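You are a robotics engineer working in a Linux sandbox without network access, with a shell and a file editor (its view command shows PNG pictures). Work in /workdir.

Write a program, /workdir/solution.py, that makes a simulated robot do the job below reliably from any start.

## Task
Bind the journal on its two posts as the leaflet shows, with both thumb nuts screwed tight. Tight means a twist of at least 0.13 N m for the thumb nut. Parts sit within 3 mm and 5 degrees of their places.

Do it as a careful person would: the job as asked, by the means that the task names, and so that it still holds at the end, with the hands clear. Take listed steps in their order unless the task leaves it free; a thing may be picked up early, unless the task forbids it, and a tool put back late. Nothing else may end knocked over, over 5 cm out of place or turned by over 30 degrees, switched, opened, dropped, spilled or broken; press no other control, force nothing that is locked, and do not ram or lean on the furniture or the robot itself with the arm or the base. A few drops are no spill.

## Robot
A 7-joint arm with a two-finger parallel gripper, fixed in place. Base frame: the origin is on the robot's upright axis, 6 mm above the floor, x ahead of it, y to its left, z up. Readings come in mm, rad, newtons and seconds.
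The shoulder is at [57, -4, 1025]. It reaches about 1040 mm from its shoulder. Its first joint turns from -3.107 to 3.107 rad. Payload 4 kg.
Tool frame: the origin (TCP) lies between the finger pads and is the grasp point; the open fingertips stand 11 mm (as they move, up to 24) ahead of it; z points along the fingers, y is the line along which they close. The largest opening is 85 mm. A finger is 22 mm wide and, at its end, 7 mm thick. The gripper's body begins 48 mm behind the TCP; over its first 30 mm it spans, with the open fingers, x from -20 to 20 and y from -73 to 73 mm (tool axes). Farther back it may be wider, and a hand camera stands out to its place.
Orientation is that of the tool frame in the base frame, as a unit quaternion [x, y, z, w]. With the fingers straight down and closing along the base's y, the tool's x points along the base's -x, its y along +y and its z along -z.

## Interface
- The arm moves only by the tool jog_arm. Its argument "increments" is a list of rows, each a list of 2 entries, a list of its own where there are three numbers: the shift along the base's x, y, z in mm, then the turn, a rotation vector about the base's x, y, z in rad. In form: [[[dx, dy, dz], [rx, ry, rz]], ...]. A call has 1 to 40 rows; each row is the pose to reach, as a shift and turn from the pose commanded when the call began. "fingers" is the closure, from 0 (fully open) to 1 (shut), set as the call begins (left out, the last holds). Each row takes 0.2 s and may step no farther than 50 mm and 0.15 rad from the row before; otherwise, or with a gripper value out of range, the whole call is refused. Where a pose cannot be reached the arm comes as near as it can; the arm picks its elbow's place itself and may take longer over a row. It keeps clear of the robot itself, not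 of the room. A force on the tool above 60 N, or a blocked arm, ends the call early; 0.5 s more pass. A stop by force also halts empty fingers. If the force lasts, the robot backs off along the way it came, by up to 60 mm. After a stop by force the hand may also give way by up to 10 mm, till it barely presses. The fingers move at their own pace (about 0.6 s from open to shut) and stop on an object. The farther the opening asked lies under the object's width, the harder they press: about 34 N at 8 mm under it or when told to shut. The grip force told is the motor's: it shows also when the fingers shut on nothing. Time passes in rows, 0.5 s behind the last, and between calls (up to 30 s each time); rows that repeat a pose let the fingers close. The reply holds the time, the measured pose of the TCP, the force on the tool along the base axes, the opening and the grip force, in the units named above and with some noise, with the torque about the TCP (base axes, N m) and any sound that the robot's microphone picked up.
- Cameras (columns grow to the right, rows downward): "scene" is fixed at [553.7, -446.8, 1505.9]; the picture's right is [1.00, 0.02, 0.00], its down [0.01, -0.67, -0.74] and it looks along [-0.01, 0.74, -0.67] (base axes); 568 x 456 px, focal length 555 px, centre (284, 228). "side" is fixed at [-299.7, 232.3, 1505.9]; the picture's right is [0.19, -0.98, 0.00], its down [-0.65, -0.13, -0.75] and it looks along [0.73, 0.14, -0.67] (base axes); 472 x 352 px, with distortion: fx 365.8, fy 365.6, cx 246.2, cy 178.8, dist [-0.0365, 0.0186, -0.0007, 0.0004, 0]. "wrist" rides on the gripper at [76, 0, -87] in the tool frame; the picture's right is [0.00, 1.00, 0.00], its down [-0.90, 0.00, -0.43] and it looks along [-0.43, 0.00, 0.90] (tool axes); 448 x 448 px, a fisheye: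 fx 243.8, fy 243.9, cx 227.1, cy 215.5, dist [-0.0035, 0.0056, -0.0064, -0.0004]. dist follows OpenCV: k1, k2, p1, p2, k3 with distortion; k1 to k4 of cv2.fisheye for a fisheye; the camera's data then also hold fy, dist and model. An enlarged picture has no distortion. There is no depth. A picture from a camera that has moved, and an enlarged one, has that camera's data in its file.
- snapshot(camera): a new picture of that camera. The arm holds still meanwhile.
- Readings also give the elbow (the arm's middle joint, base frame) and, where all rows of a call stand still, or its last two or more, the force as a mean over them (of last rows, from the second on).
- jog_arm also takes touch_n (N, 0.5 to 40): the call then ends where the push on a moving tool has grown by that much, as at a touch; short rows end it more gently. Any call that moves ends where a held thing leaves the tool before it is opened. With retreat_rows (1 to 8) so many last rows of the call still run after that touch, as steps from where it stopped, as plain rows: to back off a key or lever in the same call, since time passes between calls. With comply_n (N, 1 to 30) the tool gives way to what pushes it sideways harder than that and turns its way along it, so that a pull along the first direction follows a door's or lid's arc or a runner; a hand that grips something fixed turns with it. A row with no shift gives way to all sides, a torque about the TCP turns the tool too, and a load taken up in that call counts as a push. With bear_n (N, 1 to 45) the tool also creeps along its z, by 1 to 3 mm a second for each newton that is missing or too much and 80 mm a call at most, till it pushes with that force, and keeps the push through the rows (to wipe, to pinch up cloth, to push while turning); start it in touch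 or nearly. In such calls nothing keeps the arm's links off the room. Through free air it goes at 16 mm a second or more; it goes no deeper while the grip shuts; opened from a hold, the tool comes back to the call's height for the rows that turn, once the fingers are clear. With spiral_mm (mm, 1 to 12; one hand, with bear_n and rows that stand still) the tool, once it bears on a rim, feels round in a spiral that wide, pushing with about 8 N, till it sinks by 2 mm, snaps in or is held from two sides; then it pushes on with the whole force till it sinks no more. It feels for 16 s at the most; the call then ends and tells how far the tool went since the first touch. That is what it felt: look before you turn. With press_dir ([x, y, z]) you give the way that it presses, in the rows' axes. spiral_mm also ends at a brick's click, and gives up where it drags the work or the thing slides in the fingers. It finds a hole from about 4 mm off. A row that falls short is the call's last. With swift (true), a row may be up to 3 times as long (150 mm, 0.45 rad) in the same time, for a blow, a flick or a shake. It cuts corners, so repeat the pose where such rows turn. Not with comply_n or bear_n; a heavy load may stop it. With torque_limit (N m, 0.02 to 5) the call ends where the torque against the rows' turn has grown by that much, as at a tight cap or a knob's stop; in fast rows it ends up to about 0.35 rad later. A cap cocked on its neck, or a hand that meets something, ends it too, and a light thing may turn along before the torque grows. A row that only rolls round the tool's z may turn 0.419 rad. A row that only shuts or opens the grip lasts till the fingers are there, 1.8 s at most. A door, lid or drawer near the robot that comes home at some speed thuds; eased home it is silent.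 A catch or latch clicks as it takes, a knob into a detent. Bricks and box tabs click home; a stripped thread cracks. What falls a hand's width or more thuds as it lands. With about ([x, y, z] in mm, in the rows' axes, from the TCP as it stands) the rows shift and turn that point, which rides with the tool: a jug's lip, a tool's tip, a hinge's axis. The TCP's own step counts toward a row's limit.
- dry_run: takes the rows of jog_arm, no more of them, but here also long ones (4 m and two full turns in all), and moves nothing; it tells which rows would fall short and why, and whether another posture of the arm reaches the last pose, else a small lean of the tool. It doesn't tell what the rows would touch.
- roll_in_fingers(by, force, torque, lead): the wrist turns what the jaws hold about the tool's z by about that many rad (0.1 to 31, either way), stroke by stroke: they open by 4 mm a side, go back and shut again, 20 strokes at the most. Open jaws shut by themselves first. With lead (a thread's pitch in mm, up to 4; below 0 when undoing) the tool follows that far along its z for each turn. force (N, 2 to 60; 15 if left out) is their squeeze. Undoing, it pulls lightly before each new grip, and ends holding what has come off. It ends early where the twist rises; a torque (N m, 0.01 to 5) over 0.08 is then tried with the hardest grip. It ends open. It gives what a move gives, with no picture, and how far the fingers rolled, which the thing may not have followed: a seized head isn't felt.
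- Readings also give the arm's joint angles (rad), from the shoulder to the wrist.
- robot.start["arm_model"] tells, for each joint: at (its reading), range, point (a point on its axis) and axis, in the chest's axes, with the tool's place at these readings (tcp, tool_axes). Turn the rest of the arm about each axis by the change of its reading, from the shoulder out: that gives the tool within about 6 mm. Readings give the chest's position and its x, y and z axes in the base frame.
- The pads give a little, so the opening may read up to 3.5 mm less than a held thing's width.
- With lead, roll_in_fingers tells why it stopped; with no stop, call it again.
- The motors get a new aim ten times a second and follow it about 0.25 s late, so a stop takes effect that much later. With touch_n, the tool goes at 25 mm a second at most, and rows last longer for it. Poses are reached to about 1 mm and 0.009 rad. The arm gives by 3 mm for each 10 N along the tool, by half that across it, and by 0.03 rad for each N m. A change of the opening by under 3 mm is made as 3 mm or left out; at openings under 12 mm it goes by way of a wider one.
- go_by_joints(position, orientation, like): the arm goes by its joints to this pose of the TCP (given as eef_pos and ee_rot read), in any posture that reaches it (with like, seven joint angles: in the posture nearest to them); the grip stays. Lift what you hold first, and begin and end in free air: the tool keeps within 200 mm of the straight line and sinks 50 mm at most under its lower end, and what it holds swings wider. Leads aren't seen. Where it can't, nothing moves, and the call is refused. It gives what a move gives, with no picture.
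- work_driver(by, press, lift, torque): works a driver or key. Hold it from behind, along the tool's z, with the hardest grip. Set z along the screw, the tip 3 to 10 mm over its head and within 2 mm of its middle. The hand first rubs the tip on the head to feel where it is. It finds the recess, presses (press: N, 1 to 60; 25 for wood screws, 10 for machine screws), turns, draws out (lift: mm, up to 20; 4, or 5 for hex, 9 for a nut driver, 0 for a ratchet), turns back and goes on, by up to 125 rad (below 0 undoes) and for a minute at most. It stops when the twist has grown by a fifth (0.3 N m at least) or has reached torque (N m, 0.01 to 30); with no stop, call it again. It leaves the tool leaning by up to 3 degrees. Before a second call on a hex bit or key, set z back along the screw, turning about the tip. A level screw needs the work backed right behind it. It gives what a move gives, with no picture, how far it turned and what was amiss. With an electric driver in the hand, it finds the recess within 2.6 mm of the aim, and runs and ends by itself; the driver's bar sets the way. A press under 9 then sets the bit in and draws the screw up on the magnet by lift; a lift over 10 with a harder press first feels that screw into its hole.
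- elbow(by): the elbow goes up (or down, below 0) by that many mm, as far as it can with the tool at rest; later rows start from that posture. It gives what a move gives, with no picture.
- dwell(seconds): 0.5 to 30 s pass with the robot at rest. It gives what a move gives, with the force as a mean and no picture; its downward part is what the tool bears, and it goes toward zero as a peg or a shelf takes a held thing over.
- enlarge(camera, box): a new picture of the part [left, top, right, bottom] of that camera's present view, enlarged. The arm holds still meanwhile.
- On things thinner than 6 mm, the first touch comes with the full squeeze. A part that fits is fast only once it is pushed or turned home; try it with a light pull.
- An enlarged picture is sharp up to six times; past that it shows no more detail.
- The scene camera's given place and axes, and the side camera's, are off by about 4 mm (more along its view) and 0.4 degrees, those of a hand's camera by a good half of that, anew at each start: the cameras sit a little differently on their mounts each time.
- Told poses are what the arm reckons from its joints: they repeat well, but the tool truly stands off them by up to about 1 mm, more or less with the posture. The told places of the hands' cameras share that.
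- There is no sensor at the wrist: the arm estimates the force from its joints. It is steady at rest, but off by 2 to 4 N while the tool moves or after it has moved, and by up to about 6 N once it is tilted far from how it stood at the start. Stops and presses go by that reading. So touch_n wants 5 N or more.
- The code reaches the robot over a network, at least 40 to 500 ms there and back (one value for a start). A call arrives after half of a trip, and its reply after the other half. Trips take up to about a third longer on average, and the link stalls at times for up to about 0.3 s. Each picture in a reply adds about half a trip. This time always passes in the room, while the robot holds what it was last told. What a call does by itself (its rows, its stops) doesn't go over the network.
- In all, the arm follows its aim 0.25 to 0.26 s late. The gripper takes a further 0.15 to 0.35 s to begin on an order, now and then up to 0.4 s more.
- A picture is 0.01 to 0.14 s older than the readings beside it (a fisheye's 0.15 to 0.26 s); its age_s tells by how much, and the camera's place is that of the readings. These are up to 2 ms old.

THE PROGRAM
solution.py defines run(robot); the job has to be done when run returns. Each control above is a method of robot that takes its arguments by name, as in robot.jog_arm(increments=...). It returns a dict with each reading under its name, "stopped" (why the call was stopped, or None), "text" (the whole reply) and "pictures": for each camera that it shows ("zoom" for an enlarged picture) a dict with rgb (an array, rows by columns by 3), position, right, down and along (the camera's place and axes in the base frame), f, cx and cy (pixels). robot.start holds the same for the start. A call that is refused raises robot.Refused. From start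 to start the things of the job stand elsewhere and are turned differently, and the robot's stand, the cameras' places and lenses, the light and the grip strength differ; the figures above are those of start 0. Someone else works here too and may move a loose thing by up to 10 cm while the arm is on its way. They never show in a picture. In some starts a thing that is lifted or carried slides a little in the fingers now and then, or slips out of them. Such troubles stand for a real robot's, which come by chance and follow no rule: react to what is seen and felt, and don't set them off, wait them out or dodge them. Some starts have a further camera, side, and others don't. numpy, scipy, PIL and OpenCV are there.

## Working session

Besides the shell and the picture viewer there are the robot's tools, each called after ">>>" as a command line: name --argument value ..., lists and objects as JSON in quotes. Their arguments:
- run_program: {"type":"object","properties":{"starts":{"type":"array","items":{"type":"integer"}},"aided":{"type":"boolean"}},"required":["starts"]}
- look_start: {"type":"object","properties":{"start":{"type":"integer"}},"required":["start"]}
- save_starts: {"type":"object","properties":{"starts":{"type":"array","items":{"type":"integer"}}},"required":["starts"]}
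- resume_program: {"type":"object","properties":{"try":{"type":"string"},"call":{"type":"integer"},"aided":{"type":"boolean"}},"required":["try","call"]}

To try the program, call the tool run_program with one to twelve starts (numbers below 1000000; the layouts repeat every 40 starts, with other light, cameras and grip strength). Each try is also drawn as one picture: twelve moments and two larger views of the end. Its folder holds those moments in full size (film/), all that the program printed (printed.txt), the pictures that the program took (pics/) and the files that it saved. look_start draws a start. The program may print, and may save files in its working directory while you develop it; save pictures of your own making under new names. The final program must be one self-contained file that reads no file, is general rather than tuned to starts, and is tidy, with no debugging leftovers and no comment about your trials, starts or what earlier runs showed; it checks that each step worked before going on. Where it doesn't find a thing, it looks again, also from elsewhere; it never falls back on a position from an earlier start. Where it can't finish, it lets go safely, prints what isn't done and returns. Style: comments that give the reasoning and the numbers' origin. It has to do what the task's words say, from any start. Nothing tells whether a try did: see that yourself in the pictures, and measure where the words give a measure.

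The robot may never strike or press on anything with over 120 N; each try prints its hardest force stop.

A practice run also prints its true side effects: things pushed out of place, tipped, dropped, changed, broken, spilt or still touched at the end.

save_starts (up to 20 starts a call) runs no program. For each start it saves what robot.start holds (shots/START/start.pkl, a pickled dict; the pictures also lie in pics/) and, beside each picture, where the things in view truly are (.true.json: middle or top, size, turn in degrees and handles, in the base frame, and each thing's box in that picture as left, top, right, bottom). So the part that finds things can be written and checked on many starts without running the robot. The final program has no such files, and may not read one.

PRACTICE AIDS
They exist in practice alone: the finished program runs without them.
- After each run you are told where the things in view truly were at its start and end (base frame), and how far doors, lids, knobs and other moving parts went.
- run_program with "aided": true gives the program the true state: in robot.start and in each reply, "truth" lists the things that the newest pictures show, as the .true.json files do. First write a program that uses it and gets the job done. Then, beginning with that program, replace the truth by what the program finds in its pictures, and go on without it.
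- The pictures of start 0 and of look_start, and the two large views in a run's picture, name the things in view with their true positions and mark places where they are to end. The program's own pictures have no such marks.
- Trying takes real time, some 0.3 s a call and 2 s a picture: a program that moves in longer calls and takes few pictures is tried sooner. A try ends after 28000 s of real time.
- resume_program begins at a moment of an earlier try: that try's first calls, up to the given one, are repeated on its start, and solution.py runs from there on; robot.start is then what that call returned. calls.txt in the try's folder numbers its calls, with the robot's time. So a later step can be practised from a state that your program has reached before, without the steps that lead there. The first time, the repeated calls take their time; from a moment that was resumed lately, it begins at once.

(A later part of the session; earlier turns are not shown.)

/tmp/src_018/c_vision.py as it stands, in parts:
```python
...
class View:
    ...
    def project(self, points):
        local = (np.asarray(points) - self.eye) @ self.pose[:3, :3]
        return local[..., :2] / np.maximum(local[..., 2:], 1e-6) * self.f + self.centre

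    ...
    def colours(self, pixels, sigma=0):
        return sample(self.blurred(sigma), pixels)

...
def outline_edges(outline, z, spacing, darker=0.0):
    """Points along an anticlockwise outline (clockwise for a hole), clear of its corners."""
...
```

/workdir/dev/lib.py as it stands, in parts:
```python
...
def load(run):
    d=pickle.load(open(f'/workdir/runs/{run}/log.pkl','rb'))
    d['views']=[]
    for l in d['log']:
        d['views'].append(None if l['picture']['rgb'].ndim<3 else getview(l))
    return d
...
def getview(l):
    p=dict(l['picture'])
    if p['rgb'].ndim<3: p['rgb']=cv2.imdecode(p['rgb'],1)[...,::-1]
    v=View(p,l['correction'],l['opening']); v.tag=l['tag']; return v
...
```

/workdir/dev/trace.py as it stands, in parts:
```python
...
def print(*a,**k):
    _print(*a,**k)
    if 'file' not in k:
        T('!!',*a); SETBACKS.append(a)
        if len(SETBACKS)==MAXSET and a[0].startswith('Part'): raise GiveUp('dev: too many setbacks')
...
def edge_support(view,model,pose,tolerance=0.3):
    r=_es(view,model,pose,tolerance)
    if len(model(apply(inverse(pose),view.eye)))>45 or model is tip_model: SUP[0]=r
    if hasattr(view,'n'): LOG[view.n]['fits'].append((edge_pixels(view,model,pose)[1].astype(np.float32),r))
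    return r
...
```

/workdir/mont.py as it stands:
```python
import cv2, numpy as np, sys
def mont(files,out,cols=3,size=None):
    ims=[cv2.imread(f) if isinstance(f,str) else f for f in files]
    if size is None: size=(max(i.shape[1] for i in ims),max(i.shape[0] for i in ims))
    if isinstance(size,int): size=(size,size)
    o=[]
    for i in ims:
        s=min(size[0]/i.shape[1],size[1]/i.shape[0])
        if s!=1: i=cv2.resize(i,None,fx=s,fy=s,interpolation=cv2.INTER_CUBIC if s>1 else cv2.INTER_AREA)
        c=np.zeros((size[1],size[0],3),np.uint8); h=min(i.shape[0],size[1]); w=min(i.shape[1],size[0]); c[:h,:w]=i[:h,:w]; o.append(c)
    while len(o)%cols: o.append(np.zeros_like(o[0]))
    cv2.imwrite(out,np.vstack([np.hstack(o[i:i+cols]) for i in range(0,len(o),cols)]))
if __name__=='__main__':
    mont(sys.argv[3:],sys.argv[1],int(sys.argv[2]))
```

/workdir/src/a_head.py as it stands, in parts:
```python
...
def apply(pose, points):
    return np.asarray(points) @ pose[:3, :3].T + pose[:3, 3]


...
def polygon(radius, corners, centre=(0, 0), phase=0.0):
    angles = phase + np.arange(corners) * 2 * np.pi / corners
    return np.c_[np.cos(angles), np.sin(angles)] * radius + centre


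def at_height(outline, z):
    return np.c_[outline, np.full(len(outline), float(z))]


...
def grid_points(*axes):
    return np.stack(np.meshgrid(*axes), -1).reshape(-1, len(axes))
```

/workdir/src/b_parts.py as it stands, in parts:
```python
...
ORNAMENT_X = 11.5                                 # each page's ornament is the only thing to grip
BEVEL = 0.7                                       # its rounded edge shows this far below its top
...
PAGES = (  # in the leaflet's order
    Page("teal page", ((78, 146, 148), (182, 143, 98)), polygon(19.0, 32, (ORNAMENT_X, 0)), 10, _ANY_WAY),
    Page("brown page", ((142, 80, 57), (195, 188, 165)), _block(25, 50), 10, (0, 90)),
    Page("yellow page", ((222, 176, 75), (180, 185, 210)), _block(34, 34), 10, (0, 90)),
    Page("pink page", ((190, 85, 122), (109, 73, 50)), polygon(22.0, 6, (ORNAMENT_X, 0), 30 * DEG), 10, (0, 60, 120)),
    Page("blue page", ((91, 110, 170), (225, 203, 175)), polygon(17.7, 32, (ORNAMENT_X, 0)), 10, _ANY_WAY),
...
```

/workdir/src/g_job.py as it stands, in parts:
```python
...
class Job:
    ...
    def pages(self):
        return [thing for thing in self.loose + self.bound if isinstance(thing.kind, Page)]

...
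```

```bash
cd /workdir && sed -n 330,770p src/g_job.py
```

```text
        short = max(0.0, 1 - terrain.hand_clearance(tool, load.width))
        # The palm keeps the lowest beads off their seats; past the thread they slide down by themselves.
        may_fall = self.tips[0, 2] - 2 * THREAD - (tool @ load.held)[2, 3] if load.kind is BEAD else 0
        return short if short <= max(may_fall, 0) + leeway else np.inf

    def plan_threading(self, load, post, terrain, since, leeway=0):
        """A cost, and the tool pose with the load on its seat; infinite if it can't get there."""
        seat = self.seat(load.kind, post)
        is_page = isinstance(load.kind, Page)
        options = []
        for yaw in [0] if is_page else np.arange(0, 360, 15) * DEG:
            tool = nudged(seat, [0, 0, 0, 0, 0, yaw]) @ inverse(load.held)
            options.append((self.arm.strain(shifted(tool, Z * (self.tips[0, 2] - seat[2, 3] + 20)), since), tool))
        hidden = (~past_hand(apply(load.held, at_height(HOLES, 0)), load.width)).sum() if is_page else 0
        best = np.inf, None
        for cost, tool in sorted(options, key=lambda option: option[0]):
            if cost < best[0] and self.arm.posture(tool) is not None:
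                cost += 8 * hidden + 0.3 * self.shortfall(load, tool, terrain, leeway)
                best = min(best, (cost, tool), key=lambda option: option[0])
        return best

    def plan_grasp(self, thing, post):
        """The best grasp, if there is any."""
        board = self.board if thing.board is None else thing.board
        others = [other for other in self.loose + self.bound if other is not thing]
        terrain, at_posts = Terrain(board, self.tips, others, 2.5, (2.5, 2.5)), self.posts_terrain(post)
        if isinstance(thing.kind, Page):
            terrain.add_thing(thing, 0, ornament=False)
        best = np.inf, None
        for cost, axes, offset, width, middle, line in sorted(grasp_options(thing), key=lambda option: option[0]):
            if cost >= best[0]:
                break
            tool = pose_of(middle - axes @ [offset, 0, fingertip_z(width) - 6], axes)
            cost += self.arm.strain(shifted(tool, Z * LOOK))
            cost += 10 * sum(np.linalg.norm((tool - failed)[:3, 3]) < 20 and abs(tool[:3, 1] @ failed[:3, 1]) > 0.9
                             for failed in self.fumbles)
            if cost >= best[0] or self.arm.posture(tool) is None:
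                continue
            tool = shifted(tool, Z * max(0.0, GAP - terrain.hand_clearance(tool, width)))
            overlap = pad_overlap(tool, width, middle, line)
            cost += 2 * max(0.0, 7 - overlap)
            if overlap < 3.5 or cost >= best[0]:
                continue
            load = Load(thing.kind, width, facing_hand(thing.kind, inverse(tool) @ thing.pose))
            threading = self.plan_threading(load, post, at_posts, tool)[0]
            detour = 25 + release_attitude(load.kind, load.held, width)[0] if threading > 25 else np.inf
            if cost + min(threading, detour) < best[0]:
                best = cost + min(threading, detour), Grasp(tool, load, threading < detour)
        return best[1]

    def plan_spot(self, avoid):
        """A tool pose that sets the load down on a free part of the board, within easy reach."""
        load, arm = self.load, self.arm
        is_page = isinstance(load.kind, Page)
        attitude = release_attitude(load.kind, load.held, load.width)[1]
        terrain, roomy = self.terrain(3), self.terrain(6 if is_page else 22)
        spots = at_height(grid_points(np.arange(-345, 346, 15), np.arange(-135, 136, 15)), 0)
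        spots = spots[(roomy.under(spots) <= 0) & (is_page | inside(BOARD, spots, -45))]
        places = apply(self.board, spots)
        costs = (0.01 * np.linalg.norm((places - arm.pose[:3, 3])[:, :2], axis=1)
                 + 0.03 * np.abs(np.linalg.norm((places - arm.shoulder)[:, :2], axis=1) - 500)
                 + 10 * (self.terrain(36).under(spots) > 0))  # room for the open fingers at any roll
        for place in avoid:
            costs[np.linalg.norm((places - place)[:, :2], axis=1) < 60] = np.inf
        best = np.inf, None
        for index, yaw in itertools.product(np.argsort(costs), np.arange(0, 360, 15) * DEG):
            if costs[index] + 1 >= best[0]:
                break
            axes = turn(Z * yaw) @ attitude
            tool = pose_of(places[index] - axes @ load.held[:3, 3], axes)
            points = apply(terrain.to_board @ tool, load.points)
            if is_page and roomy.under(points).max() > 0:
                continue
            lift = max(0.5 - points[:, 2].min(), GAP - (apply(tool, hand_points(round(load.width)))
                                                       - self.board[:3, 3])[:, 2].min())
            tool = shifted(tool, Z * lift)
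            cost = costs[index] + arm.strain(tool)
            if is_page:  # it is to be taken up again with the camera on the side of the holes
                cost += arm.strain(pose_of(tool[:3, 3], fingers_down(heading(axes @ load.held[:3, :3]))), tool)
            if cost < best[0] and terrain.hand_clearance(tool, load.width) > 0.5:
                best = cost, tool
        if best[1] is None:
            raise GiveUp(f"there is no room to set the {load.kind.name} down")
        return best[1]

    # ---------------------------------------------------------------------------------- handling

    def pick(self, kind, post):
        """Take up a thing of this kind. Returns whether it can go straight on the posts."""
        thing, grasp = self.choose(kind, post)
        try:
            grasp = self.approach(thing, grasp, post)
            self.grip(thing, grasp)
        except Setback:
            self.fumbles.append(grasp.tool)
            raise
        return grasp.direct

    def approach(self, thing, grasp, post):
        """Look at a thing from just over its grasp, and return the grasp for where it really is."""
        kind = thing.kind
        for _ in range(3):
            self.open_for(grasp.load)
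            self.travel(shifted(grasp.tool, Z * LOOK))
            found = self.look_closely(thing) or (isinstance(kind, Ring) and self.look_at_face(thing))
            if not found or thing.kind is not kind:
                raise Setback(f"the {kind.name} isn't where it was seen")
            before, grasp = grasp.tool, self.plan_grasp(thing, post)
            if grasp is None:
                raise Setback(f"there is no room to grip the {kind.name}")
            step = inverse(before) @ grasp.tool
            if np.linalg.norm(step[:3, 3]) < 15 and np.linalg.norm(turn_vector(step[:3, :3])) < 0.3:
                break  # the look was taken from near enough to hold for this grasp
        return grasp

    def grip(self, thing, grasp):
        arm = self.arm
        self.open_for(grasp.load)
        self.travel(shifted(grasp.tool, Z * 40))
        if not arm.move(grasp.tool, 8, touch_n=TOUCH) and np.linalg.norm((arm.pose - grasp.tool)[:3, 3]) > 2.5:
            raise Setback(f"the hand met something on its way down to the {thing.kind.name}")
        arm.set_opening(0)
        self.loose.remove(thing)
        self.load = Load(thing.kind, grasp.load.width, facing_hand(thing.kind, inverse(arm.pose) @ thing.pose))
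        self.check_grip()
        self.rise(30)
        if self.load.width > RING_HEIGHT:  # else the pads hide it
            self.measure_load()

    def open_for(self, load):
        if abs(self.arm.opening - load.width - PLAY) > 3:
            self.arm.set_opening(load.width + PLAY)

    def holding(self):
        return self.load is not None and self.arm.opening > self.load.width - 6

    def check_grip(self):
        """The opening may read up to 3.5 mm less than the width held."""
        if not self.holding() or self.arm.opening > self.load.width + 2.5:
            raise Setback(f"the {self.load.kind.name} isn't in the fingers as planned")

    def measure_load(self):
        """See how the load sits in the fingers: it can slide along the pads and swivel between them."""
        self.check_grip()
        load, tool = self.load, self.arm.pose
        is_page = isinstance(load.kind, Page)
        model = sheet_model if is_page else ring_model(load.kind)
        view = self.arm.picture(apply(tool @ load.held, body_points(load.kind) * (1.15 if is_page else 1.9)))
        pivot = pose_of([0, 0, fingertip_z(load.width) - 4])
        best = 0.0, None
        for swivel in np.array([0, 10, -10, 22, -22, 36, -36]) * DEG:
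            guess = tool @ nudged(pivot, [0, 0, 0, 0, swivel, 0]) @ inverse(pivot) @ load.held
            guess = slide_model(view, model, guess, 7, tool[:3, 2], 1.0 if is_page else 0.5)[1]
            pose = fit_edges(view, model, guess, (4, 2, 1, 0.7) if is_page else (2, 1, 0.6, 0.4),
                             (4, 1, 2, 0.04, 0.2, 0.05), tool[:3, :3])
            best = max(best, (edge_support(view, model, pose, 0.35), pose), key=lambda fit: fit[0])
            if best[0] > 0.75:
                break
        if best[0] < 0.45:
            raise Setback(f"the {load.kind.name} can't be made out in the fingers")
        load.held = facing_hand(load.kind, inverse(tool) @ best[1])
        return view

    def let_go(self):
        self.arm.set_opening(self.load.width + PLAY)
        self.load = None

    def set_down(self):
        """Put the load on a free spot, from where it can be gripped square."""
        arm, load, avoid = self.arm, self.load, []
        for _ in range(3):
            tool = self.plan_spot(avoid)
            self.travel(shifted(tool, Z * 30))
            if arm.move(tool, 8, touch_n=TOUCH) or arm.pose[2, 3] < tool[2, 3] + 3 or not self.holding():
                break
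            avoid.append(tool[:3, 3])
            self.rise(30)
        pose = arm.pose @ load.held
        self.let_go()
        self.rise(40)
        if isinstance(load.kind, Ring) and abs(pose[2, 2]) > 0.5:
            pose = pose_of([*pose[:2, 3], self.board[2, 3] + RING_HEIGHT / 2], self.board[:3, :3])
        self.loose.append(Thing(load.kind, pose, evidence=50))

    def find_tips(self, post):
        """Measure one post's tip, or both, in the arm's present reckoning. False unless all are seen."""
        wanted, seen = (0, 1) if post is None else (post,), {}
        for index in wanted:
            guess = self.board @ pose_of([*HOLES[index], POST_HEIGHT])
            view = self.arm.picture_round(guess[:3, 3], 10)
            pose = slide_model(view, tip_model, guess, 5, blur=0.2)[1]
            pose = fit_edges(view, tip_model, pose, (0.6, 0.4, 0.3), (1, 1, 0.05, 1e-4, 1e-4, 1e-4))
            if edge_support(view, tip_model, pose, 0.2) > 0.45:
                seen[index] = pose[:2, 3] - self.tips[index, :2]
        if seen:  # a tip that isn't seen has moved like the other
            self.tips[:, :2] += np.array(list(seen.values()))
        return len(seen) == len(wanted)

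    def carry_to_posts(self, post):
        """Bring the load beside the posts and measure their tips.

        The tool is already turned as it will be, and the camera as plumb over the tips as it can be
        with a clear view, so that the errors of the arm's reckoning and of the camera's mount drop out.
        """
        arm, load = self.arm, self.load
        tool = self.plan_threading(load, post, self.posts_terrain(post, LEEWAY), arm.aim, LEEWAY)[1]
        if tool is None:
            raise Setback(f"the {load.kind.name} can't be threaded in this grip")
        tool = shifted(tool, Z * (self.tips[0, 2] + HOVER + 7 + load.underside - (tool @ load.held)[2, 3]))
        tips = self.tips if post is None else self.tips[[post]]
        shifts = at_height(grid_points(*[np.arange(-160, 161, 10)] * 2), 0)
        around = np.concatenate([tip + at_height(polygon(8, 8), 0) for tip in tips]) - shifts[:, None]
        camera, to_load = tool @ CAMERA_MOUNT, inverse(tool @ load.held)
        rays = unit(around - camera[:3, 3])
        behind_load = inside(SHEET if post is None else polygon(load.kind.radius, 8),
                             sight_crossings(apply(to_load, around), apply(to_load, camera[:3, 3])), 8)
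        clear = past_hand(apply(inverse(tool), around), load.width) & ~behind_load & (rays @ camera[:3, 2] > 0.72)
        # Expected errors: the tips' height is known to 0.7 mm, and the reckoning drifts by 0.4 % of a move.
        errors = 0.7 * np.tan(np.arccos(-rays[..., 2])).max(1) + 0.004 * np.linalg.norm(shifts, axis=1)
        lookouts = (shifted(tool, shifts[index]) for index in np.argsort(errors) if clear[index].all())
        self.travel(next((pose for pose in lookouts if arm.posture(pose) is not None), tool))
        self.check_grip()
        if not self.find_tips(post):
            raise Setback("the posts' tips aren't to be seen")

    def hole_offsets(self, post):
        """From the tips to the load's holes."""
        return apply(self.arm.pose @ self.load.held, self.load.holes) - (self.tips if post is None else self.tips[post])

    def over_tips(self, post, height):
        """The aim that puts the load level, with its holes this high over the tips."""
        part, seat = self.arm.pose @ self.load.held, self.seat(self.load.kind, post)
        axes = (seat if post is None else level(part))[:3, :3]  # a ring's turn about its bore is free
        goal = pose_of([*seat[:2, 3], self.tips[0, 2] + height + self.load.underside], axes)
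        return goal @ inverse(part) @ self.arm.aim

    def line_up(self, post):
        """Bring the load's holes over the tips; it is measured again after each move, as it may slide."""
        for _ in range(6):
            self.measure_load()
            # The arm's rounding leaves up to 0.7 mm; the posts' chamfers take 1.5 mm.
            offsets = self.hole_offsets(post) - Z * HOVER
            if (np.linalg.norm(offsets[:, :2], axis=1).max() < 0.9 and np.abs(offsets[:, 2]).max() < 1.5
                    and angle_between((self.arm.pose @ self.load.held)[:3, 2], Z) < 3 * DEG):
                return
            self.go(self.over_tips(post, HOVER), 15)
        raise Setback(f"the {self.load.kind.name} can't be lined up with the posts")

    def enter(self, post):
        """Lower the load over the tips. A miss swivels it in the fingers before much force is felt,
        so the camera has to confirm it."""
        height = 3 - THREAD
        arrived = self.arm.move(self.over_tips(post, height), 3, touch_n=TOUCH)
        self.measure_load()
        return arrived and self.hole_offsets(post)[:, 2].max() < height + 2.5

    def pass_step(self, post, release):
        """Where the thread ends, a hole catches on the post unless it is central to half a millimetre.
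        A caught load is at a known height to the tips, so one view then gives its offset precisely."""
        arm, load = self.arm, self.load
        heights = 1.5 - THREAD, max(-5 - THREAD, release - 1)
        for _ in range(6):
            arm.follow([self.over_tips(post, height) for height in heights], 1.5, touch_n=6)
            eye = self.measure_load().eye
            part, excess = arm.pose @ load.held, self.hole_offsets(post)[:, 2] + THREAD
            if excess.max() < -1.5:
                return True
            if abs(excess.mean()) < 2:
                ray = apply(part, load.holes).mean(0) - eye
                load.held = inverse(arm.pose) @ shifted(part, -excess.mean() * ray / ray[2])
                self.find_tips(post)
        return False

    def thread(self, post):
        """Put the load on the posts, lower it to its seat, let go and see that it lies there."""
        arm, load = self.arm, self.load
        for _ in range(4):
            self.carry_to_posts(post)
            self.line_up(post)
            above = arm.aim
            release = self.seat(load.kind, post)[2, 3] - load.underside - self.tips[0, 2]
            release += self.shortfall(load, self.over_tips(post, release), self.posts_terrain(post, LEEWAY), LEEWAY)
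            if release > -THREAD - 2:
                raise Setback(f"the {load.kind.name} has slid too far in the fingers")
            if self.enter(post) and self.pass_step(post, release):
                rest = self.hole_offsets(post)[:, 2].mean() - release - 0.5
                if rest > 0.5:
                    arm.move(shifted(arm.aim, -Z * rest), 8 if rest > 10 else 2, touch_n=TOUCH)
                if self.hole_offsets(post)[:, 2].mean() < release + 8:
                    break  # past the step, it slides the last few mm by itself
            self.check_grip()
            self.rise(above[2, 3] - arm.aim[2, 3])
        else:
            raise Setback(f"the {load.kind.name} doesn't go on the posts")
        self.let_go()
        self.rise(above[2, 3] + 8 - arm.aim[2, 3])
        if not self.is_seated(load.kind, post, self.find_on_posts(load.kind, post)):
            raise Setback(f"the {load.kind.name} isn't in its place")

    def start_nut(self, post):
        """Set the nut on the thread, some 5 mm down the post, and give it half a turn."""
        self.carry_to_posts(post)
        for _ in range(3):  # after the touch the hand may give way, and lift the nut off again
            self.line_up(post)
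            self.arm.move(self.over_tips(post, -THREAD), 1.5, touch_n=6)
            self.measure_load()
            tilt = angle_between((self.arm.pose @ self.load.held)[:3, 2], Z)
            if self.hole_offsets(post)[0, 2] < -3.5 and tilt < 6 * DEG:
                break
        else:
            raise Setback("the nut doesn't sit square on the post")
        self.arm.roll(3, TIGHT)
        self.load = None

    def tighten(self, post):
        """Run down the nut that is on a post, till it lies on the cover and the twist has risen."""
        arm, twisted = self.arm, False
        for call in range(10):  # it takes six turns, and a call makes about two and a half
            nut = self.find_on_posts(NUT, post)
            if nut is None:
                raise Setback("the nut isn't to be seen on its post")
            if twisted and self.is_seated(NUT, post, nut):
                return self.rise(40)
            # The hand gives way while it rolls, so it is set back on the nut's axis each time.
            self.go(self.nut_grip(nut, yaw_and_lean(arm.aim[:3, :3])[0]), 8, touch_n=TOUCH)
            if twisted:  # hard before it is down: it is cocked, and half a turn back frees it
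                arm.roll(-3, 3 * TIGHT)
            # Ask for half as much again, as the twist is an estimate; for less only if the pads slip first.
            twisted = arm.roll(31, (1.55 if call < 5 else 1.15) * TIGHT)
        raise GiveUp("a nut doesn't come tight")

    @staticmethod
    def nut_grip(nut, yaw):
        return pose_of(nut[:3, 3] + Z * (fingertip_z(2 * NUT.radius) + 2 - RING_HEIGHT / 2), fingers_down(yaw))

    def find_on_posts(self, kind, post):
        """The pose of a thing of this kind on or just over its seat, seen from where the hand is; or None."""
        seat, model = self.seat(kind, post), model_of(kind)
        view = self.arm.picture(apply(seat, body_points(kind) * (1.2 if isinstance(kind, Page) else 2.2)))
        pose = slide_model(view, model, seat, 6 if kind is NUT else 3, blur=0.6)[1]
        pose = fit_edges(view, model, pose, (2, 1, 0.6, 0.4), (3, 3, 1 if kind is BEAD else 3, 0.03, 0.03, 0.03))
        support = edge_support(view, model, pose, 0.4)
        # The paper's grain bears out nearly half of any small outline, and the sheet below nearly all of a page's.
        found = support > 0.6 if isinstance(kind, Ring) else support > 0.5 and page_kind(view, pose) is kind
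        return pose if found and np.linalg.norm((pose - seat)[:2, 3]) < 5 else None

    def is_seated(self, kind, post, pose):
        """The cover and the nuts can stick 3 mm over their seats, the other parts only much higher."""
        return pose is not None and pose[2, 3] - self.seat(kind, post)[2, 3] < (2 if kind in (PAGES[-1], NUT) else 3)

    # --------------------------------------------------------------------------------- the steps

    def empty_hand(self):
        """After a setback: what is still held goes to a free spot."""
        self.arm.jog([self.arm.aim] * 2)
        if self.holding():
            self.arm.move(shifted(self.arm.aim, Z * 25))
            with suppress(Setback):
                self.measure_load()
            self.set_down()
        elif self.load:
            self.let_go()

    def inspect(self, kind, post):
        """Look from either side for this step's thing on its seat: it may have fallen into place."""
        middle, across = self.seat(kind, post)[:3, 3], self.board[:3, 1]
        for side in (-70, 70):
            self.look_from(middle + self.board[:3, :3] @ [side, -50, 260 + self.board[2, 3] - middle[2]],
                           middle - 60 * across, across)
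            if self.arm.opening < STROKE - 3:
                self.arm.set_opening(STROKE)
            pose = self.find_on_posts(kind, post)
            if pose is not None:
                return pose
        return None

    def recover(self, kind, post):
        """Get an empty hand and a true map again. Returns whether that has finished the step."""
        self.empty_hand()
        pose = self.inspect(kind, post)
        if kind is NUT and pose is not None:
            grips_above = [shifted(self.nut_grip(pose, yaw * DEG), Z * 22) for yaw in range(0, 360, 30)]
            self.arm.set_opening(2 * NUT.radius + PLAY)
            self.travel(min(grips_above, key=self.arm.strain))
            self.tighten(post)
            return True
        if self.is_seated(kind, post, pose):
            return True
        self.take_stock(kind)
        return False

    def add(self, kind, post):
        """One step of the leaflet."""
        troubled, self.fumbles = False, []
        for _ in range(12):
            try:
                if troubled and self.recover(kind, post):
                    break
                troubled = False
                if not self.pick(kind, post):
                    self.set_down()
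                elif kind is NUT:
                    self.start_nut(post)
                    self.tighten(post)
                    break
                else:
                    self.thread(post)
                    break
            except (Setback, self.arm.robot.Refused) as setback:
                print(f"Part {len(self.bound) + 1}: {setback}.")
                troubled = True
        else:
            raise GiveUp(f"the {kind.name} couldn't be put on")
        self.bound.append(Thing(kind, self.seat(kind, post)))

    def withdraw(self):
        """Leave nothing in the fingers, and lift the hand clear of the work."""
        arm = self.arm
        with suppress(Setback, GiveUp, arm.robot.Refused):
            self.empty_hand()
        if self.holding():
            arm.move(shifted(arm.aim, -Z * 150), 8, touch_n=TOUCH)
            self.let_go()
        arm.move(shifted(arm.aim, Z * 100))


def run(robot):
    job = Job(robot)
    try:
        job.find_board()
        for kind, post in STEPS:
            job.add(kind, post)
        print("The journal is bound and both nuts are tight.")
    except (GiveUp, robot.Refused) as reason:
        missing = ", ".join(kind.name for kind, _ in STEPS[len(job.bound):])
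        print(f"Stopped, as {reason}. Not done: {missing}.")
    job.withdraw()
```

```bash
cd /workdir && cat dev/trace.py dev/p1.py dev/q1.py dev/q4.py dev/q5.py dev/lib.py; cat dev/e7.py; ls dev runs | head -150
```

```text
# ---- development only: trace of the steps, and every view
import pickle as _pk, time as _tm, traceback as _tb
np.set_printoptions(precision=2,suppress=True,linewidth=200)
LOG=[]; STACK=[]; JOB=[None]; TR=open('trace.txt','w')
def T(*a): print(*a,file=TR,flush=True)
_print=print
def print(*a,**k):
    _print(*a,**k)
    if 'file' not in k:
        T('!!',*a); SETBACKS.append(a)
        if len(SETBACKS)==MAXSET and a[0].startswith('Part'): raise GiveUp('dev: too many setbacks')
SETBACKS=[]; MAXSET=6; MAXTIME=1800
_vi=View.__init__
def _init(self,picture,correction,opening):
    _vi(self,picture,correction,opening); self.n=len(LOG)
    p=dict(picture); p['rgb']=cv2.imencode('.jpg',p['rgb'][...,::-1],[1,95,cv2.IMWRITE_JPEG_SAMPLING_FACTOR,cv2.IMWRITE_JPEG_SAMPLING_FACTOR_444])[1]
    LOG.append(dict(picture=p,correction=correction.copy(),opening=opening,tag='/'.join(STACK[-2:]),step=len(JOB[0].bound),fits=[],arm=JOB[0].arm.pose.copy(),load=JOB[0].load and (JOB[0].load.kind.name,JOB[0].load.width,JOB[0].load.held.copy())))
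View.__init__=_init
def _b(pose):
    B=JOB[0].board
    if B is None or pose is None: return pose
    p=inverse(B)@pose; return '%s y%.0f t%.1f'%(p[:3,3].round(1),heading(p)/DEG,min(angle_between(p[:3,2],Z),angle_between(p[:3,2],-Z))/DEG)
def _h(l): return '%s sk%.1f'%(l.held[:3,3].round(2),angle_between(l.held[:3,2],-Z)/DEG) if l else None
_es=edge_support
SUP=[0]
def edge_support(view,model,pose,tolerance=0.3):
    r=_es(view,model,pose,tolerance)
    if len(model(apply(inverse(pose),view.eye)))>45 or model is tip_model: SUP[0]=r
    if hasattr(view,'n'): LOG[view.n]['fits'].append((edge_pixels(view,model,pose)[1].astype(np.float32),r))
    return r
_sr=search_ring
def search_ring(view,*a):
    r=_sr(view,*a)
    if r and r.evidence>5: LOG[view.n]['fits'].append((edge_pixels(view,ring_model(r.kind),r.pose)[1].astype(np.float32),r.evidence))
    return r
def _wrap(name,show=None):
    f=getattr(Job,name)
    def g(self,*a,**k):
        JOB[0]=self; STACK.append(name); t=_tm.process_time()
        try: r=f(self,*a,**k)
        finally: STACK.pop()
        if show: T('%s[c%d v%d %.1fs]'%(name,CALLS[0],len(LOG)-1,_tm.process_time()-t),show(self,r,*a,**k))
        return r
    setattr(Job,name,g)
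def _things(s,l=None): return '; '.join('%s %s e%.0f'%(t.kind.name.split()[-1 if isinstance(t.kind,Ring) else 0],_b(t.pose),t.evidence) for t in (s.loose if l is None else l))
for _n,_s in dict(
    find_board=lambda s,r:(s.board[:3,3],round(heading(s.board)/DEG,1),s.arm.correction[:3,3]),
    survey=lambda s,r,y,aim,thorough:'%s %d beads %d nuts: '%(thorough,sum(t.kind is BEAD for t in s.loose),sum(t.kind is NUT for t in s.loose))+_things(s),
    find_pages=None,find_rings=lambda s,r,*a:'hints '+_things(s,r),
    look_closely=lambda s,r,t:'%s %s e%.0f sup%.2f %s'%(t.kind.name,_b(t.pose),t.evidence,SUP[0],'' if r else 'NOT THERE'),
    plan_grasp=lambda s,r,*a:r and '%s held %s direct %s'%(_b(r.tool),_h(r.load),r.direct),
    take_stock=lambda s,r,*a:'%d beads %d nuts %d pages'%(sum(t.kind is BEAD for t in s.loose),sum(t.kind is NUT for t in s.loose),len(s.pages())),look_at_face=None,
    pick=lambda s,r,*a:'open %.1f q%s'%(s.arm.opening,s.arm.joints[[2,3,6]]),
    measure_load=lambda s,r:'%s sup%.2f part %s F%s'%(_h(s.load),SUP[0],_b(s.arm.pose@s.load.held),s.arm.force.round(1)),
    find_tips=lambda s,r,p:'%s %s sup%.2f %s'%(r,apply(inverse(s.board),s.tips if p is None else s.tips[p])[...,:2].ravel(),SUP[0],'off %s'%s.hole_offsets(p).ravel() if 'pass_step' in STACK else ''),
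    pass_step=None,
    plan_spot=lambda s,r,*a:_b(r),
    set_down=lambda s,r:_b(s.loose[-1].pose),
    find_on_posts=lambda s,r,*a:'%s sup%.2f'%(_b(r),SUP[0]),
    add=lambda s,r,k,p:'==== %d %s done at %.0f s, wall %.0f'%(len(s.bound),k.name,NOW[0],_tm.time()-T0),
    ).items(): _wrap(_n,_s)
CALLS=[0]; NOW=[0]; T0=_tm.time(); LATE=[]
class _Robot:
    def __init__(self,robot): self._r=robot; self.start=robot.start; self.Refused=robot.Refused
    def __getattr__(self,name):
        f=getattr(self._r,name)
        def g(**k):
            r=f(**k); CALLS[0]+=1
            if r.get('stopped') or 'bear_n' in k or name=='roll_in_fingers' or 'sound' in r['text']:
                keep=[l for l in r['text'].split('\n') if not l.startswith(('ee_rot','gripper_f','joint a','elbow','chest','joints allow','time_s'))]
                T('  call',CALLS[0],name,{a:b for a,b in k.items() if a!='increments'},' | '.join(keep).replace('the force on the tool changed by as much as was asked; the commanded pose now lies on the row\'s line, as far along as the tool got','TOUCH'))
            NOW[0]=r.get('time_s',NOW[0])
            if NOW[0]>MAXTIME and not LATE: LATE.append(1); raise GiveUp('dev: time')
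            return r
        return g
_run=run
def run(robot):
    _t0=_tm.time()
    try: _run(_Robot(robot))
    except Exception: T(_tb.format_exc()); _print(_tb.format_exc()[-600:])
    finally:
        j=JOB[0]; T('wall %.0f s'%(_tm.time()-_t0))
        _pk.dump(dict(log=LOG,B=j.board,correction=j.arm.correction),open('log.pkl','wb'))
from dev.lib import *
import pickle
def job(start,run):
    class R: pass
    R.start=pickle.load(open(f'/workdir/shots/{start}/start.pkl','rb'))
    j=Job(R); j.board=pickle.load(open(f'/workdir/runs/{run}/log.pkl','rb'))['B']
    j.tips=apply(j.board,at_height(HOLES,POST_HEIGHT)); return j
if __name__=='__main__':
  for st,kind,p,n in ((5,NUT,[270.1,183.8,-13],17),(6,BEAD,[228.4,203.4,-13],14)):
    j=job(st,f'018_start{st}')
    for k,post in STEPS[:n]: j.bound.append(Thing(k,j.seat(k,post)))
    th=Thing(kind,j.board@pose_of(p)); j.loose=[th]
    print(np.linalg.norm((th.pose[:3,3]-j.arm.shoulder)[:2]), j.arm.upper_arm,j.arm.forearm,j.arm.hand)
    terrain=Terrain(j.board,j.bound,2.5); k=0
    for cost, axes, offset, width, middle, line in sorted(grasp_options(th), key=lambda option: option[0]):
        tool = pose_of(middle - axes @ [offset, 0, fingertip_z(width) - 6], axes)
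        if j.arm.posture(tool) is None: continue
        s=j.arm.strain(shifted(tool,Z*LOOK)); c=terrain.hand_clearance(tool,width)
        tool = shifted(tool, Z * max(0.0, GAP - c))
        if k<3 or (k<2000 and k%250==0): print(round(cost,1),s,round(c,1),pad_overlap(tool,width,middle,line),(inverse(j.board)@tool)[:3,2])
        k+=1
    try: print(j.plan_grasp(th,1,j.board)[2])
    except Setback as e: print(e)
from dev.p1 import *
ims=[]
for st,run in [(s,f'018_start{s}') for s in (2,5,6,7)]+[(10,'020_start10'),(12,'020_start12')]:
    d=load(run); j=job(st,run)
    for i,l in enumerate(d['log']):
        if not ('is_seated' in l['tag'] or 'find_on_posts' in l['tag']) : continue
        n=l['step']; kind,post=STEPS[n]
        if run[:3]=='020' and n: continue
        j.bound=[]
        for k,p in STEPS[:n]: j.bound.append(Thing(k,j.seat(k,p)))
        v=getview(l); j.arm.picture=lambda p:v
        pose=j.find_on_posts(kind,post)
        if pose is None: print(run,i,kind.name,None); continue
        e=inverse(j.seat(kind,post))@pose
        if isinstance(kind,Page): print(run,i,kind.name,e[:3,3],'tilt %.1f'%(angle_between(e[:3,2],Z)/DEG),'sup %.2f'%edge_support(v,model_of(kind),pose,.4),page_kind(v,pose).name); ims.append(draw(v,[(model_of(kind),pose)]))
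        else: print('   %.1f'%e[2,3],end='')
mont.mont(ims[:6]+ims[-4:],'/tmp/a.png',5,300)
# colours of all pages in all close looks and on the posts, with the true kind
from dev.p1 import *
out=[]
for f in sorted(glob.glob('/workdir/runs/02[13]_*'))+sorted(glob.glob('/workdir/runs/02[4-9]_*')):
    run=f.split('/')[-1]; d=load(run)
    for i,l in enumerate(d['log']):
        t=l['tag'].split('/')[-1]; kind=STEPS[min(l['step'],17)][0]
        if t!='look_closely' or not isinstance(kind,Page) or len(l['fits'])<7: continue
        line=[x for x in open(f+'/trace.txt') if x.startswith('look_closely') and ' v%d '%i in x]
        if not line: continue
        import re
        m=re.search(r'\] .*\[(.*)\] y(-?\d+) t([\d.]+)',line[0]); v=getview(l)
        p=d['B']@pose_of(np.array(m[1].split(),float),turn(Z*float(m[2])*DEG))
        s,p=fit_page(v,kind,p) if float(m[3])<3 else search_page(v,kind,apply(p,[ORNAMENT_X,0,10]),8)
        if s>0.7: out.append((run,i,PAGES.index(kind),p,l))
pickle.dump(out,open('/tmp/pages.pkl','wb')); print(len(out))
from dev.lib import *
R=[];ims=[]
for run,i,k,pose,l in pickle.load(open('/tmp/pages.pkl','rb')):
    view=getview(l); M=[]
    for page in PAGES:
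        middle = page.ornament.mean(0)
        spots = (at_height(polygon(32, 24, middle), 0), at_height(polygon(10, 12, middle), page.height))
        colours = [np.median(view.colours(view.project(apply(pose, points)), 2), 0) for points in spots]
        outline = edge_support(view, lambda _: outline_edges(page.ornament, page.height - BEVEL, 3), pose, 0.7)
        M.append((likeness(colours[0], page.colours[0]), np.sqrt(likeness(colours[1], page.colours[1])),outline))
    M=np.array(M); sc=M[:,0]*M[:,1]*(M[:,2]+.3); o=max((j for j in range(6) if j!=k),key=lambda j:sc[j])
    R.append((sc[k]/sc[o],run,i,PAGES[k].name,PAGES[o].name,M[k],M[o],np.round(colours).ravel(),view,pose,k))
R.sort(key=lambda r:r[0])
for r in R[:12]: print('%.2f'%r[0],*r[1:8]); ims.append(draw(r[8],[(page_model(PAGES[r[10]]),r[9])]))
mont.mont(ims[:6],'/tmp/a.png',6,240)
import glob,pickle,sys,time
sys.path.insert(0,'/workdir')
import mont
for _f in sorted(glob.glob('/workdir/src/[a-z]_*.py')): exec(compile(open(_f).read(),_f,'exec'))
np.set_printoptions(precision=2,suppress=True,linewidth=220)
def load(run):
    d=pickle.load(open(f'/workdir/runs/{run}/log.pkl','rb'))
    d['views']=[]
    for l in d['log']:
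        d['views'].append(None if l['picture']['rgb'].ndim<3 else getview(l))
    return d
def draw(v,items=(),scale=1,crop=None,text=None):
    im=cv2.resize(np.ascontiguousarray(v.rgb[...,::-1]).astype(np.uint8),None,fx=scale,fy=scale,interpolation=cv2.INTER_CUBIC)
    for k,(model,pose) in enumerate(items):
        _,px,_=edge_pixels(v,model,pose)
        for p in px: cv2.circle(im,tuple(np.round(((p+.5)*scale-.5)*16).astype(int)),12,[(0,255,0),(255,0,255),(255,255,0)][k%3],-1,cv2.LINE_AA,4)
    if crop is not None:
        c=(v.project(crop[0])*scale).astype(int); r=int(crop[1]/v.pixel_size(crop[0])*scale)
        im=cv2.getRectSubPix(im,(2*r,2*r),(float(c[0]),float(c[1])))
        im=cv2.resize(im,(300,300),interpolation=cv2.INTER_CUBIC)
    if text: cv2.putText(im,text,(3,14),0,0.5,(255,255,255),1,cv2.LINE_AA)
    return im
import colorsys
def truth_pages(d):
    return {next(p for p in PAGES if p.name.split()[0]==t['name'].split()[0]):t for t in d['truth'] if 'bead' not in t['name']}

def getview(l):
    p=dict(l['picture'])
    if p['rgb'].ndim<3: p['rgb']=cv2.imdecode(p['rgb'],1)[...,::-1]
    v=View(p,l['correction'],l['opening']); v.tag=l['tag']; return v
def show(run,idx,out='/tmp/a.png',cols=5,size=300):
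    d=load(run); ims=[]
    for i in idx:
        l=d['log'][i]; im=draw(getview(l),text='%d %s %s'%(i,l['tag'].split('/')[-1],' '.join('%.2f'%f[1] for f in l['fits'][:1])))
        fits=l['fits'] if 'ring' in l['tag'] else sorted([f for f in l['fits'] if len(f[0])>0.7*max(len(g[0]) for g in l['fits'])],key=lambda f:-f[1])[:1]
        for px,_ in fits:
            for p in px: cv2.circle(im,tuple(np.round(p*16).astype(int)),14,(0,255,0),-1,cv2.LINE_AA,4)
        ims.append(im)
    mont.mont(ims,out,cols,size)
if __name__=='__main__':
    show(sys.argv[1],[i for a in sys.argv[2].split(',') for i in (range(int(a.split('-')[0]),int(a.split('-')[-1])+1))],cols=int(sys.argv[3]) if len(sys.argv)>3 else 5,size=int(sys.argv[4]) if len(sys.argv)>4 else 300)


# ---- experiment: the awkward things only
MAXTIME=900; MAXSET=5
_choose=Job.choose
def _awk(s,t):
    p=inverse(s.board)@t.pose
    return (1-abs(p[2,2]))*1000+ (p[2,3]<-5)*30 + (p[1,3]<0)*5+abs(np.hypot(*(t.pose[:3,3]-s.arm.shoulder)[:2])-520)/30
def choose(s,kind,post):
    for t in sorted((t for t in s.loose if t.kind is kind),key=lambda t:-_awk(s,t)-1e4*(t.evidence==50)):
        g=s.plan_grasp(t,post,s.board)
        if g: return t,g
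    return _choose(s,kind,post)
Job.choose=choose
_seat=Job.seat
Job.seat=lambda s,k,p: pose_of(s.tips[p]-5*Z,s.board[:3,:3]) if k is NUT else _seat(s,k,p)
_tight=Job.tighten
def tighten(s,post):
    if not FULL[0]:
        s.find_on_posts(NUT,post); return s.rise(40)
    _tight(s,post)
    arm=s.arm
    s.go(shifted(arm.aim,-40*Z),8); arm.roll(6)
    arm.set_opening(0); base=arm.aim.copy()
    for a in (0,1,2,3,4,2,0,-1,-2,-3,-4,-6,-8,-12,-16,-24,-32):
        r=arm.robot.jog_arm(increments=[[[0,0,0],[0,0,-0.018*(a-PREV[0])]]]*4); PREV[0]=a
        T('twist',a,r['moment'],r['joint angles'][6],r['gripper_force'])
    arm.read(r); arm.aim=arm.pose.copy(); arm.set_opening(33); s.rise(40)
Job.tighten=tighten
FULL=[False]; PREV=[0]
def _run(robot):
    job=Job(robot)
    try:
        job.find_board(); job.take_stock(PAGES[0])
        pages=sorted(job.pages(),key=lambda t:-_awk(job,t))
        nuts=[t for t in job.loose if t.kind is NUT and abs(t.pose[2,2])<0.95]
        FULL[0]=any(abs(t.pose[2,2])<0.1 for t in nuts)
        todo=[(NUT,0)]*bool(nuts)
        todo=[(pages[0].kind,None),(BEAD,0),(BEAD,1)]+todo
        rest=list(STEPS)
        for st in todo: rest.remove(st)
        STEPS[:]=todo+rest
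        for kind,post in todo: job.add(kind,post)
    except GiveUp as r: _print('gave up',r)
    job.withdraw()
dev:
ba.py
e1.py
e2.py
e3.py
e4.py
e5.py
e6.py
e7.py
e8.py
ed.py
lib.py
log.py
m1.py
meas.py
meas2.py
meas3.py
mock.py
p1.py
p2.py
q1.py
q2.py
q3.py
q4.py
q5.py
s1.py
trace.py
x0.py

runs:
002_start0
003_start0
004_start0
005_start0
006_start0
007_start0
008_start0
009_start0
010_start0
011_start0
011_start1
011_start10
011_start11
011_start12
011_start13
011_start16
011_start3
011_start4
011_start9
012_start10
012_start11
013_start2
014_start2
015_start2
016_start2
017_start2
017_start5
018_start2
018_start5
018_start6
018_start7
019_start0
019_start10
019_start11
019_start12
019_start13
019_start9
020_start0
020_start10
020_start11
020_start12
020_start13
020_start9
021_start0
021_start1
021_start10
021_start11
021_start12
021_start13
021_start16
021_start3
021_start4
021_start6
022_start0
022_start12
022_start13
023_start14
023_start15
023_start17
023_start18
023_start19
023_start20
023_start21
023_start22
023_start23
023_start53
023_start8
023_start9
```

```bash
cd /workdir && ls -la /tmp/pages.pkl; cat > dev/q6.py <<'EOF'
from dev.lib import *
D=[]
for run,i,k,pose,l in pickle.load(open('/tmp/pages.pkl','rb')):
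    view=getview(l)
    col=lambda pts: np.median(view.colours(view.project(apply(pose, pts)), 2), 0)
    pr=col(at_height(polygon(32,24,(ORNAMENT_X,0)),0)); orn=col(at_height(polygon(10,12,(ORNAMENT_X,0)),10))
    sp=col(at_height(grid_points([-40,-30],np.arange(-30,31,10)),0))
    out=[edge_support(view, lambda _: outline_edges(page.ornament, page.height - BEVEL, 3), pose, 0.7) for page in PAGES]
    D.append((run,i,k,pr,orn,sp,np.array(out),view.rgb.reshape(-1,3).mean(0)))
pickle.dump(D,open('/tmp/pcol.pkl','wb'))
for k in range(6):
    print(PAGES[k].name,PAGES[k].colours)
    for d in D:
        if d[2]==k: print('  ',d[0],d[1],*[np.round(x).astype(int) for x in d[3:6]],d[6])
EOF
python3 -m dev.q6 > /tmp/o.txt; wc -l /tmp/o.txt; head -60 /tmp/o.txt
```

```text
-rw-r--r-- 1 agent agent 9233744 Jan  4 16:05 /tmp/pages.pkl
151 /tmp/o.txt
teal page ((78, 146, 148), (182, 143, 98))
   021_start0 58 [ 68 111 105] [112  77  55] [176 154 137] [0.88 0.28 0.3  0.4  0.19 0.36]
   021_start0 60 [ 54 100  92] [114  79  57] [122 101  85] [1.   0.32 0.36 0.55 0.   0.35]
   021_start1 39 [73 94 86] [119  92  57] [127 111  84] [1.   0.41 0.31 0.48 0.   0.19]
   021_start1 40 [ 73 100 103] [105  81  48] [126 110  83] [0.94 0.4  0.29 0.52 0.   0.29]
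   021_start10 56 [45 84 66] [90 59 39] [117  92  70] [0.97 0.33 0.43 0.48 0.   0.35]
   021_start10 58 [64 96 78] [99 65 45] [114  89  67] [1.   0.27 0.32 0.52 0.   0.28]
   021_start11 58 [ 64 104  96] [126  91  59] [137 115  89] [1.   0.25 0.34 0.47 0.   0.25]
   021_start12 58 [ 68 111 108] [113  82  59] [164 144 125] [0.97 0.37 0.24 0.45 0.   0.32]
   021_start12 60 [ 62 100  98] [123  92  69] [112  95  80] [0.97 0.42 0.43 0.55 0.   0.29]
   021_start13 55 [ 93 122 120] [164 135  94] [122 109  83] [0.97 0.23 0.3  0.52 0.   0.29]
   021_start16 33 [ 88 134 110] [153 121  84] [91 80 58] [1.   0.33 0.24 0.47 0.   0.29]
   021_start16 62 [106 157 136] [170 137 101] [101  88  65] [1.   0.27 0.32 0.5  0.   0.33]
   021_start3 36 [ 54 113  98] [134 105  59] [151 144 106] [1.   0.32 0.32 0.45 0.   0.33]
   021_start4 33 [55 85 93] [99 84 57] [68 61 44] [0.97 0.36 0.32 0.52 0.   0.37]
   021_start6 35 [ 71 123  95] [152 123  63] [157 145  92] [1.   0.26 0.39 0.5  0.   0.32]
   023_start14 33 [52 78 71] [89 77 43] [55 52 30] [1.   0.26 0.39 0.52 0.   0.37]
   023_start15 32 [ 53 104  89] [104  81  34] [129 121  74] [1.   0.41 0.48 0.48 0.   0.38]
   023_start17 33 [51 87 75] [91 59 31] [123  98  70] [1.   0.34 0.45 0.45 0.   0.43]
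   023_start17 61 [56 96 83] [97 63 34] [132 106  76] [1.   0.44 0.39 0.52 0.   0.15]
   023_start18 65 [48 81 80] [87 67 36] [99 88 65] [1.   0.36 0.34 0.45 0.   0.26]
   023_start19 54 [51 87 79] [102  76  55] [119 105  86] [1.   0.39 0.36 0.5  0.   0.28]
   023_start20 34 [ 67 116 103] [123  78  58] [158 124 104] [1.   0.25 0.34 0.48 0.   0.31]
   023_start21 60 [48 76 68] [102  72  44] [120 100  76] [1.   0.27 0.41 0.5  0.   0.35]
   023_start22 33 [61 77 63] [115  77  50] [140 109  82] [1.   0.36 0.36 0.48 0.   0.24]
   023_start22 60 [54 82 67] [103  69  44] [121  94  70] [1.   0.3  0.32 0.5  0.   0.26]
   023_start23 34 [61 90 83] [119  83  63] [132 109  94] [1.   0.32 0.39 0.48 0.   0.37]
   023_start23 63 [48 78 73] [77 51 36] [85 69 58] [0.97 0.36 0.41 0.48 0.   0.23]
   023_start53 58 [61 95 79] [125 100  56] [74 65 39] [1.   0.26 0.33 0.52 0.   0.24]
   023_start8 56 [51 91 81] [110  84  63] [113 102  85] [1.   0.3  0.36 0.52 0.   0.29]
   023_start9 56 [52 84 77] [85 65 36] [101  90  62] [1.   0.27 0.34 0.48 0.   0.23]
   023_start9 58 [50 85 78] [70 53 27] [86 75 51] [1.   0.42 0.34 0.5  0.   0.35]
brown page ((142, 80, 57), (195, 188, 165))
   021_start0 89 [108  58  49] [160 142 131] [110  90  75] [0.3  1.   0.33 0.27 0.27 0.32]
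   021_start1 75 [109  70  41] [142 126 100] [122 105  74] [0.27 1.   0.34 0.29 0.25 0.31]
   021_start10 92 [98 49 39] [115  93  72] [113  88  67] [0.34 1.   0.49 0.33 0.33 0.32]
   021_start11 89 [129  80  55] [201 176 149] [132 111  87] [0.28 1.   0.26 0.32 0.26 0.31]
   021_start12 90 [104  60  50] [136 120 108] [132 114  97] [0.25 1.   0.37 0.16 0.34 0.42]
   021_start13 89 [116  75  49] [80 70 53] [156 142 111] [0.36 1.   0.33 0.39 0.28 0.43]
   021_start16 90 [122  77  60] [98 85 65] [152 137 104] [0.29 0.98 0.36 0.27 0.35 0.3 ]
   021_start3 69 [90 56 36] [140 139 112] [112 105  76] [0.2  1.   0.24 0.32 0.28 0.25]
   021_start4 60 [89 63 39] [117 113  99] [107 101  81] [0.53 1.   0.38 0.38 0.34 0.36]
   021_start4 61 [89 61 37] [78 71 55] [110 104  83] [0.46 1.   0.49 0.27 0.23 0.35]
   021_start6 66 [140  88  44] [105  96  62] [166 156  99] [0.26 1.   0.43 0.37 0.41 0.43]
   023_start14 61 [86 61 29] [87 86 58] [100  96  63] [0.32 1.   0.38 0.28 0.28 0.35]
   023_start15 60 [97 62 28] [133 129  92] [88 81 45] [0.43 1.   0.36 0.39 0.26 0.41]
   023_start17 134 [98 51 32] [142 117  92] [100  80  57] [0.27 1.   0.32 0.37 0.29 0.46]
   023_start18 100 [106  70  43] [128 116  91] [142 128  96] [0.23 1.   0.34 0.34 0.32 0.31]
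   023_start19 107 [99 60 46] [171 158 137] [134 120  99] [0.29 1.   0.32 0.32 0.31 0.36]
   023_start20 68 [131  64  55] [159 128 110] [153 120 100] [0.21 1.   0.31 0.38 0.26 0.29]
   023_start21 93 [97 55 38] [143 125 102] [96 78 56] [0.25 1.   0.29 0.29 0.24 0.33]
   023_start22 93 [90 50 35] [143 114  89] [106  82  60] [0.22 1.   0.35 0.34 0.26 0.24]
   023_start23 88 [100  56  43] [156 136 123] [143 119 102] [0.25 1.   0.56 0.27 0.35 0.38]
   023_start53 92 [91 55 27] [60 52 32] [119 108  70] [0.28 1.   0.29 0.24 0.41 0.42]
   023_start8 85 [100  61  51] [161 152 137] [117 105  89] [0.41 1.   0.39 0.46 0.36 0.38]
   023_start9 84 [74 46 26] [122 112  90] [69 60 39] [0.28 1.   0.34 0.29 0.35 0.28]
yellow page ((222, 176, 75), (180, 185, 210))
   021_start0 127 [163 114  50] [141 132 133] [98 80 65] [0.25 0.33 0.98 0.16 0.32 0.15]
   021_start1 103 [154 122  48] [157 144 129] [113  96  68] [0.26 0.25 1.   0.16 0.47 0.18]
   021_start10 123 [136  87  39] [117 102  89] [75 57 42] [0.26 0.31 0.95 0.2  0.42 0.17]
```

```bash
cd /workdir && python3 dev/lib.py 023_start18 211,217,231,237,264,270 3 420
```

```text
(no output)
```

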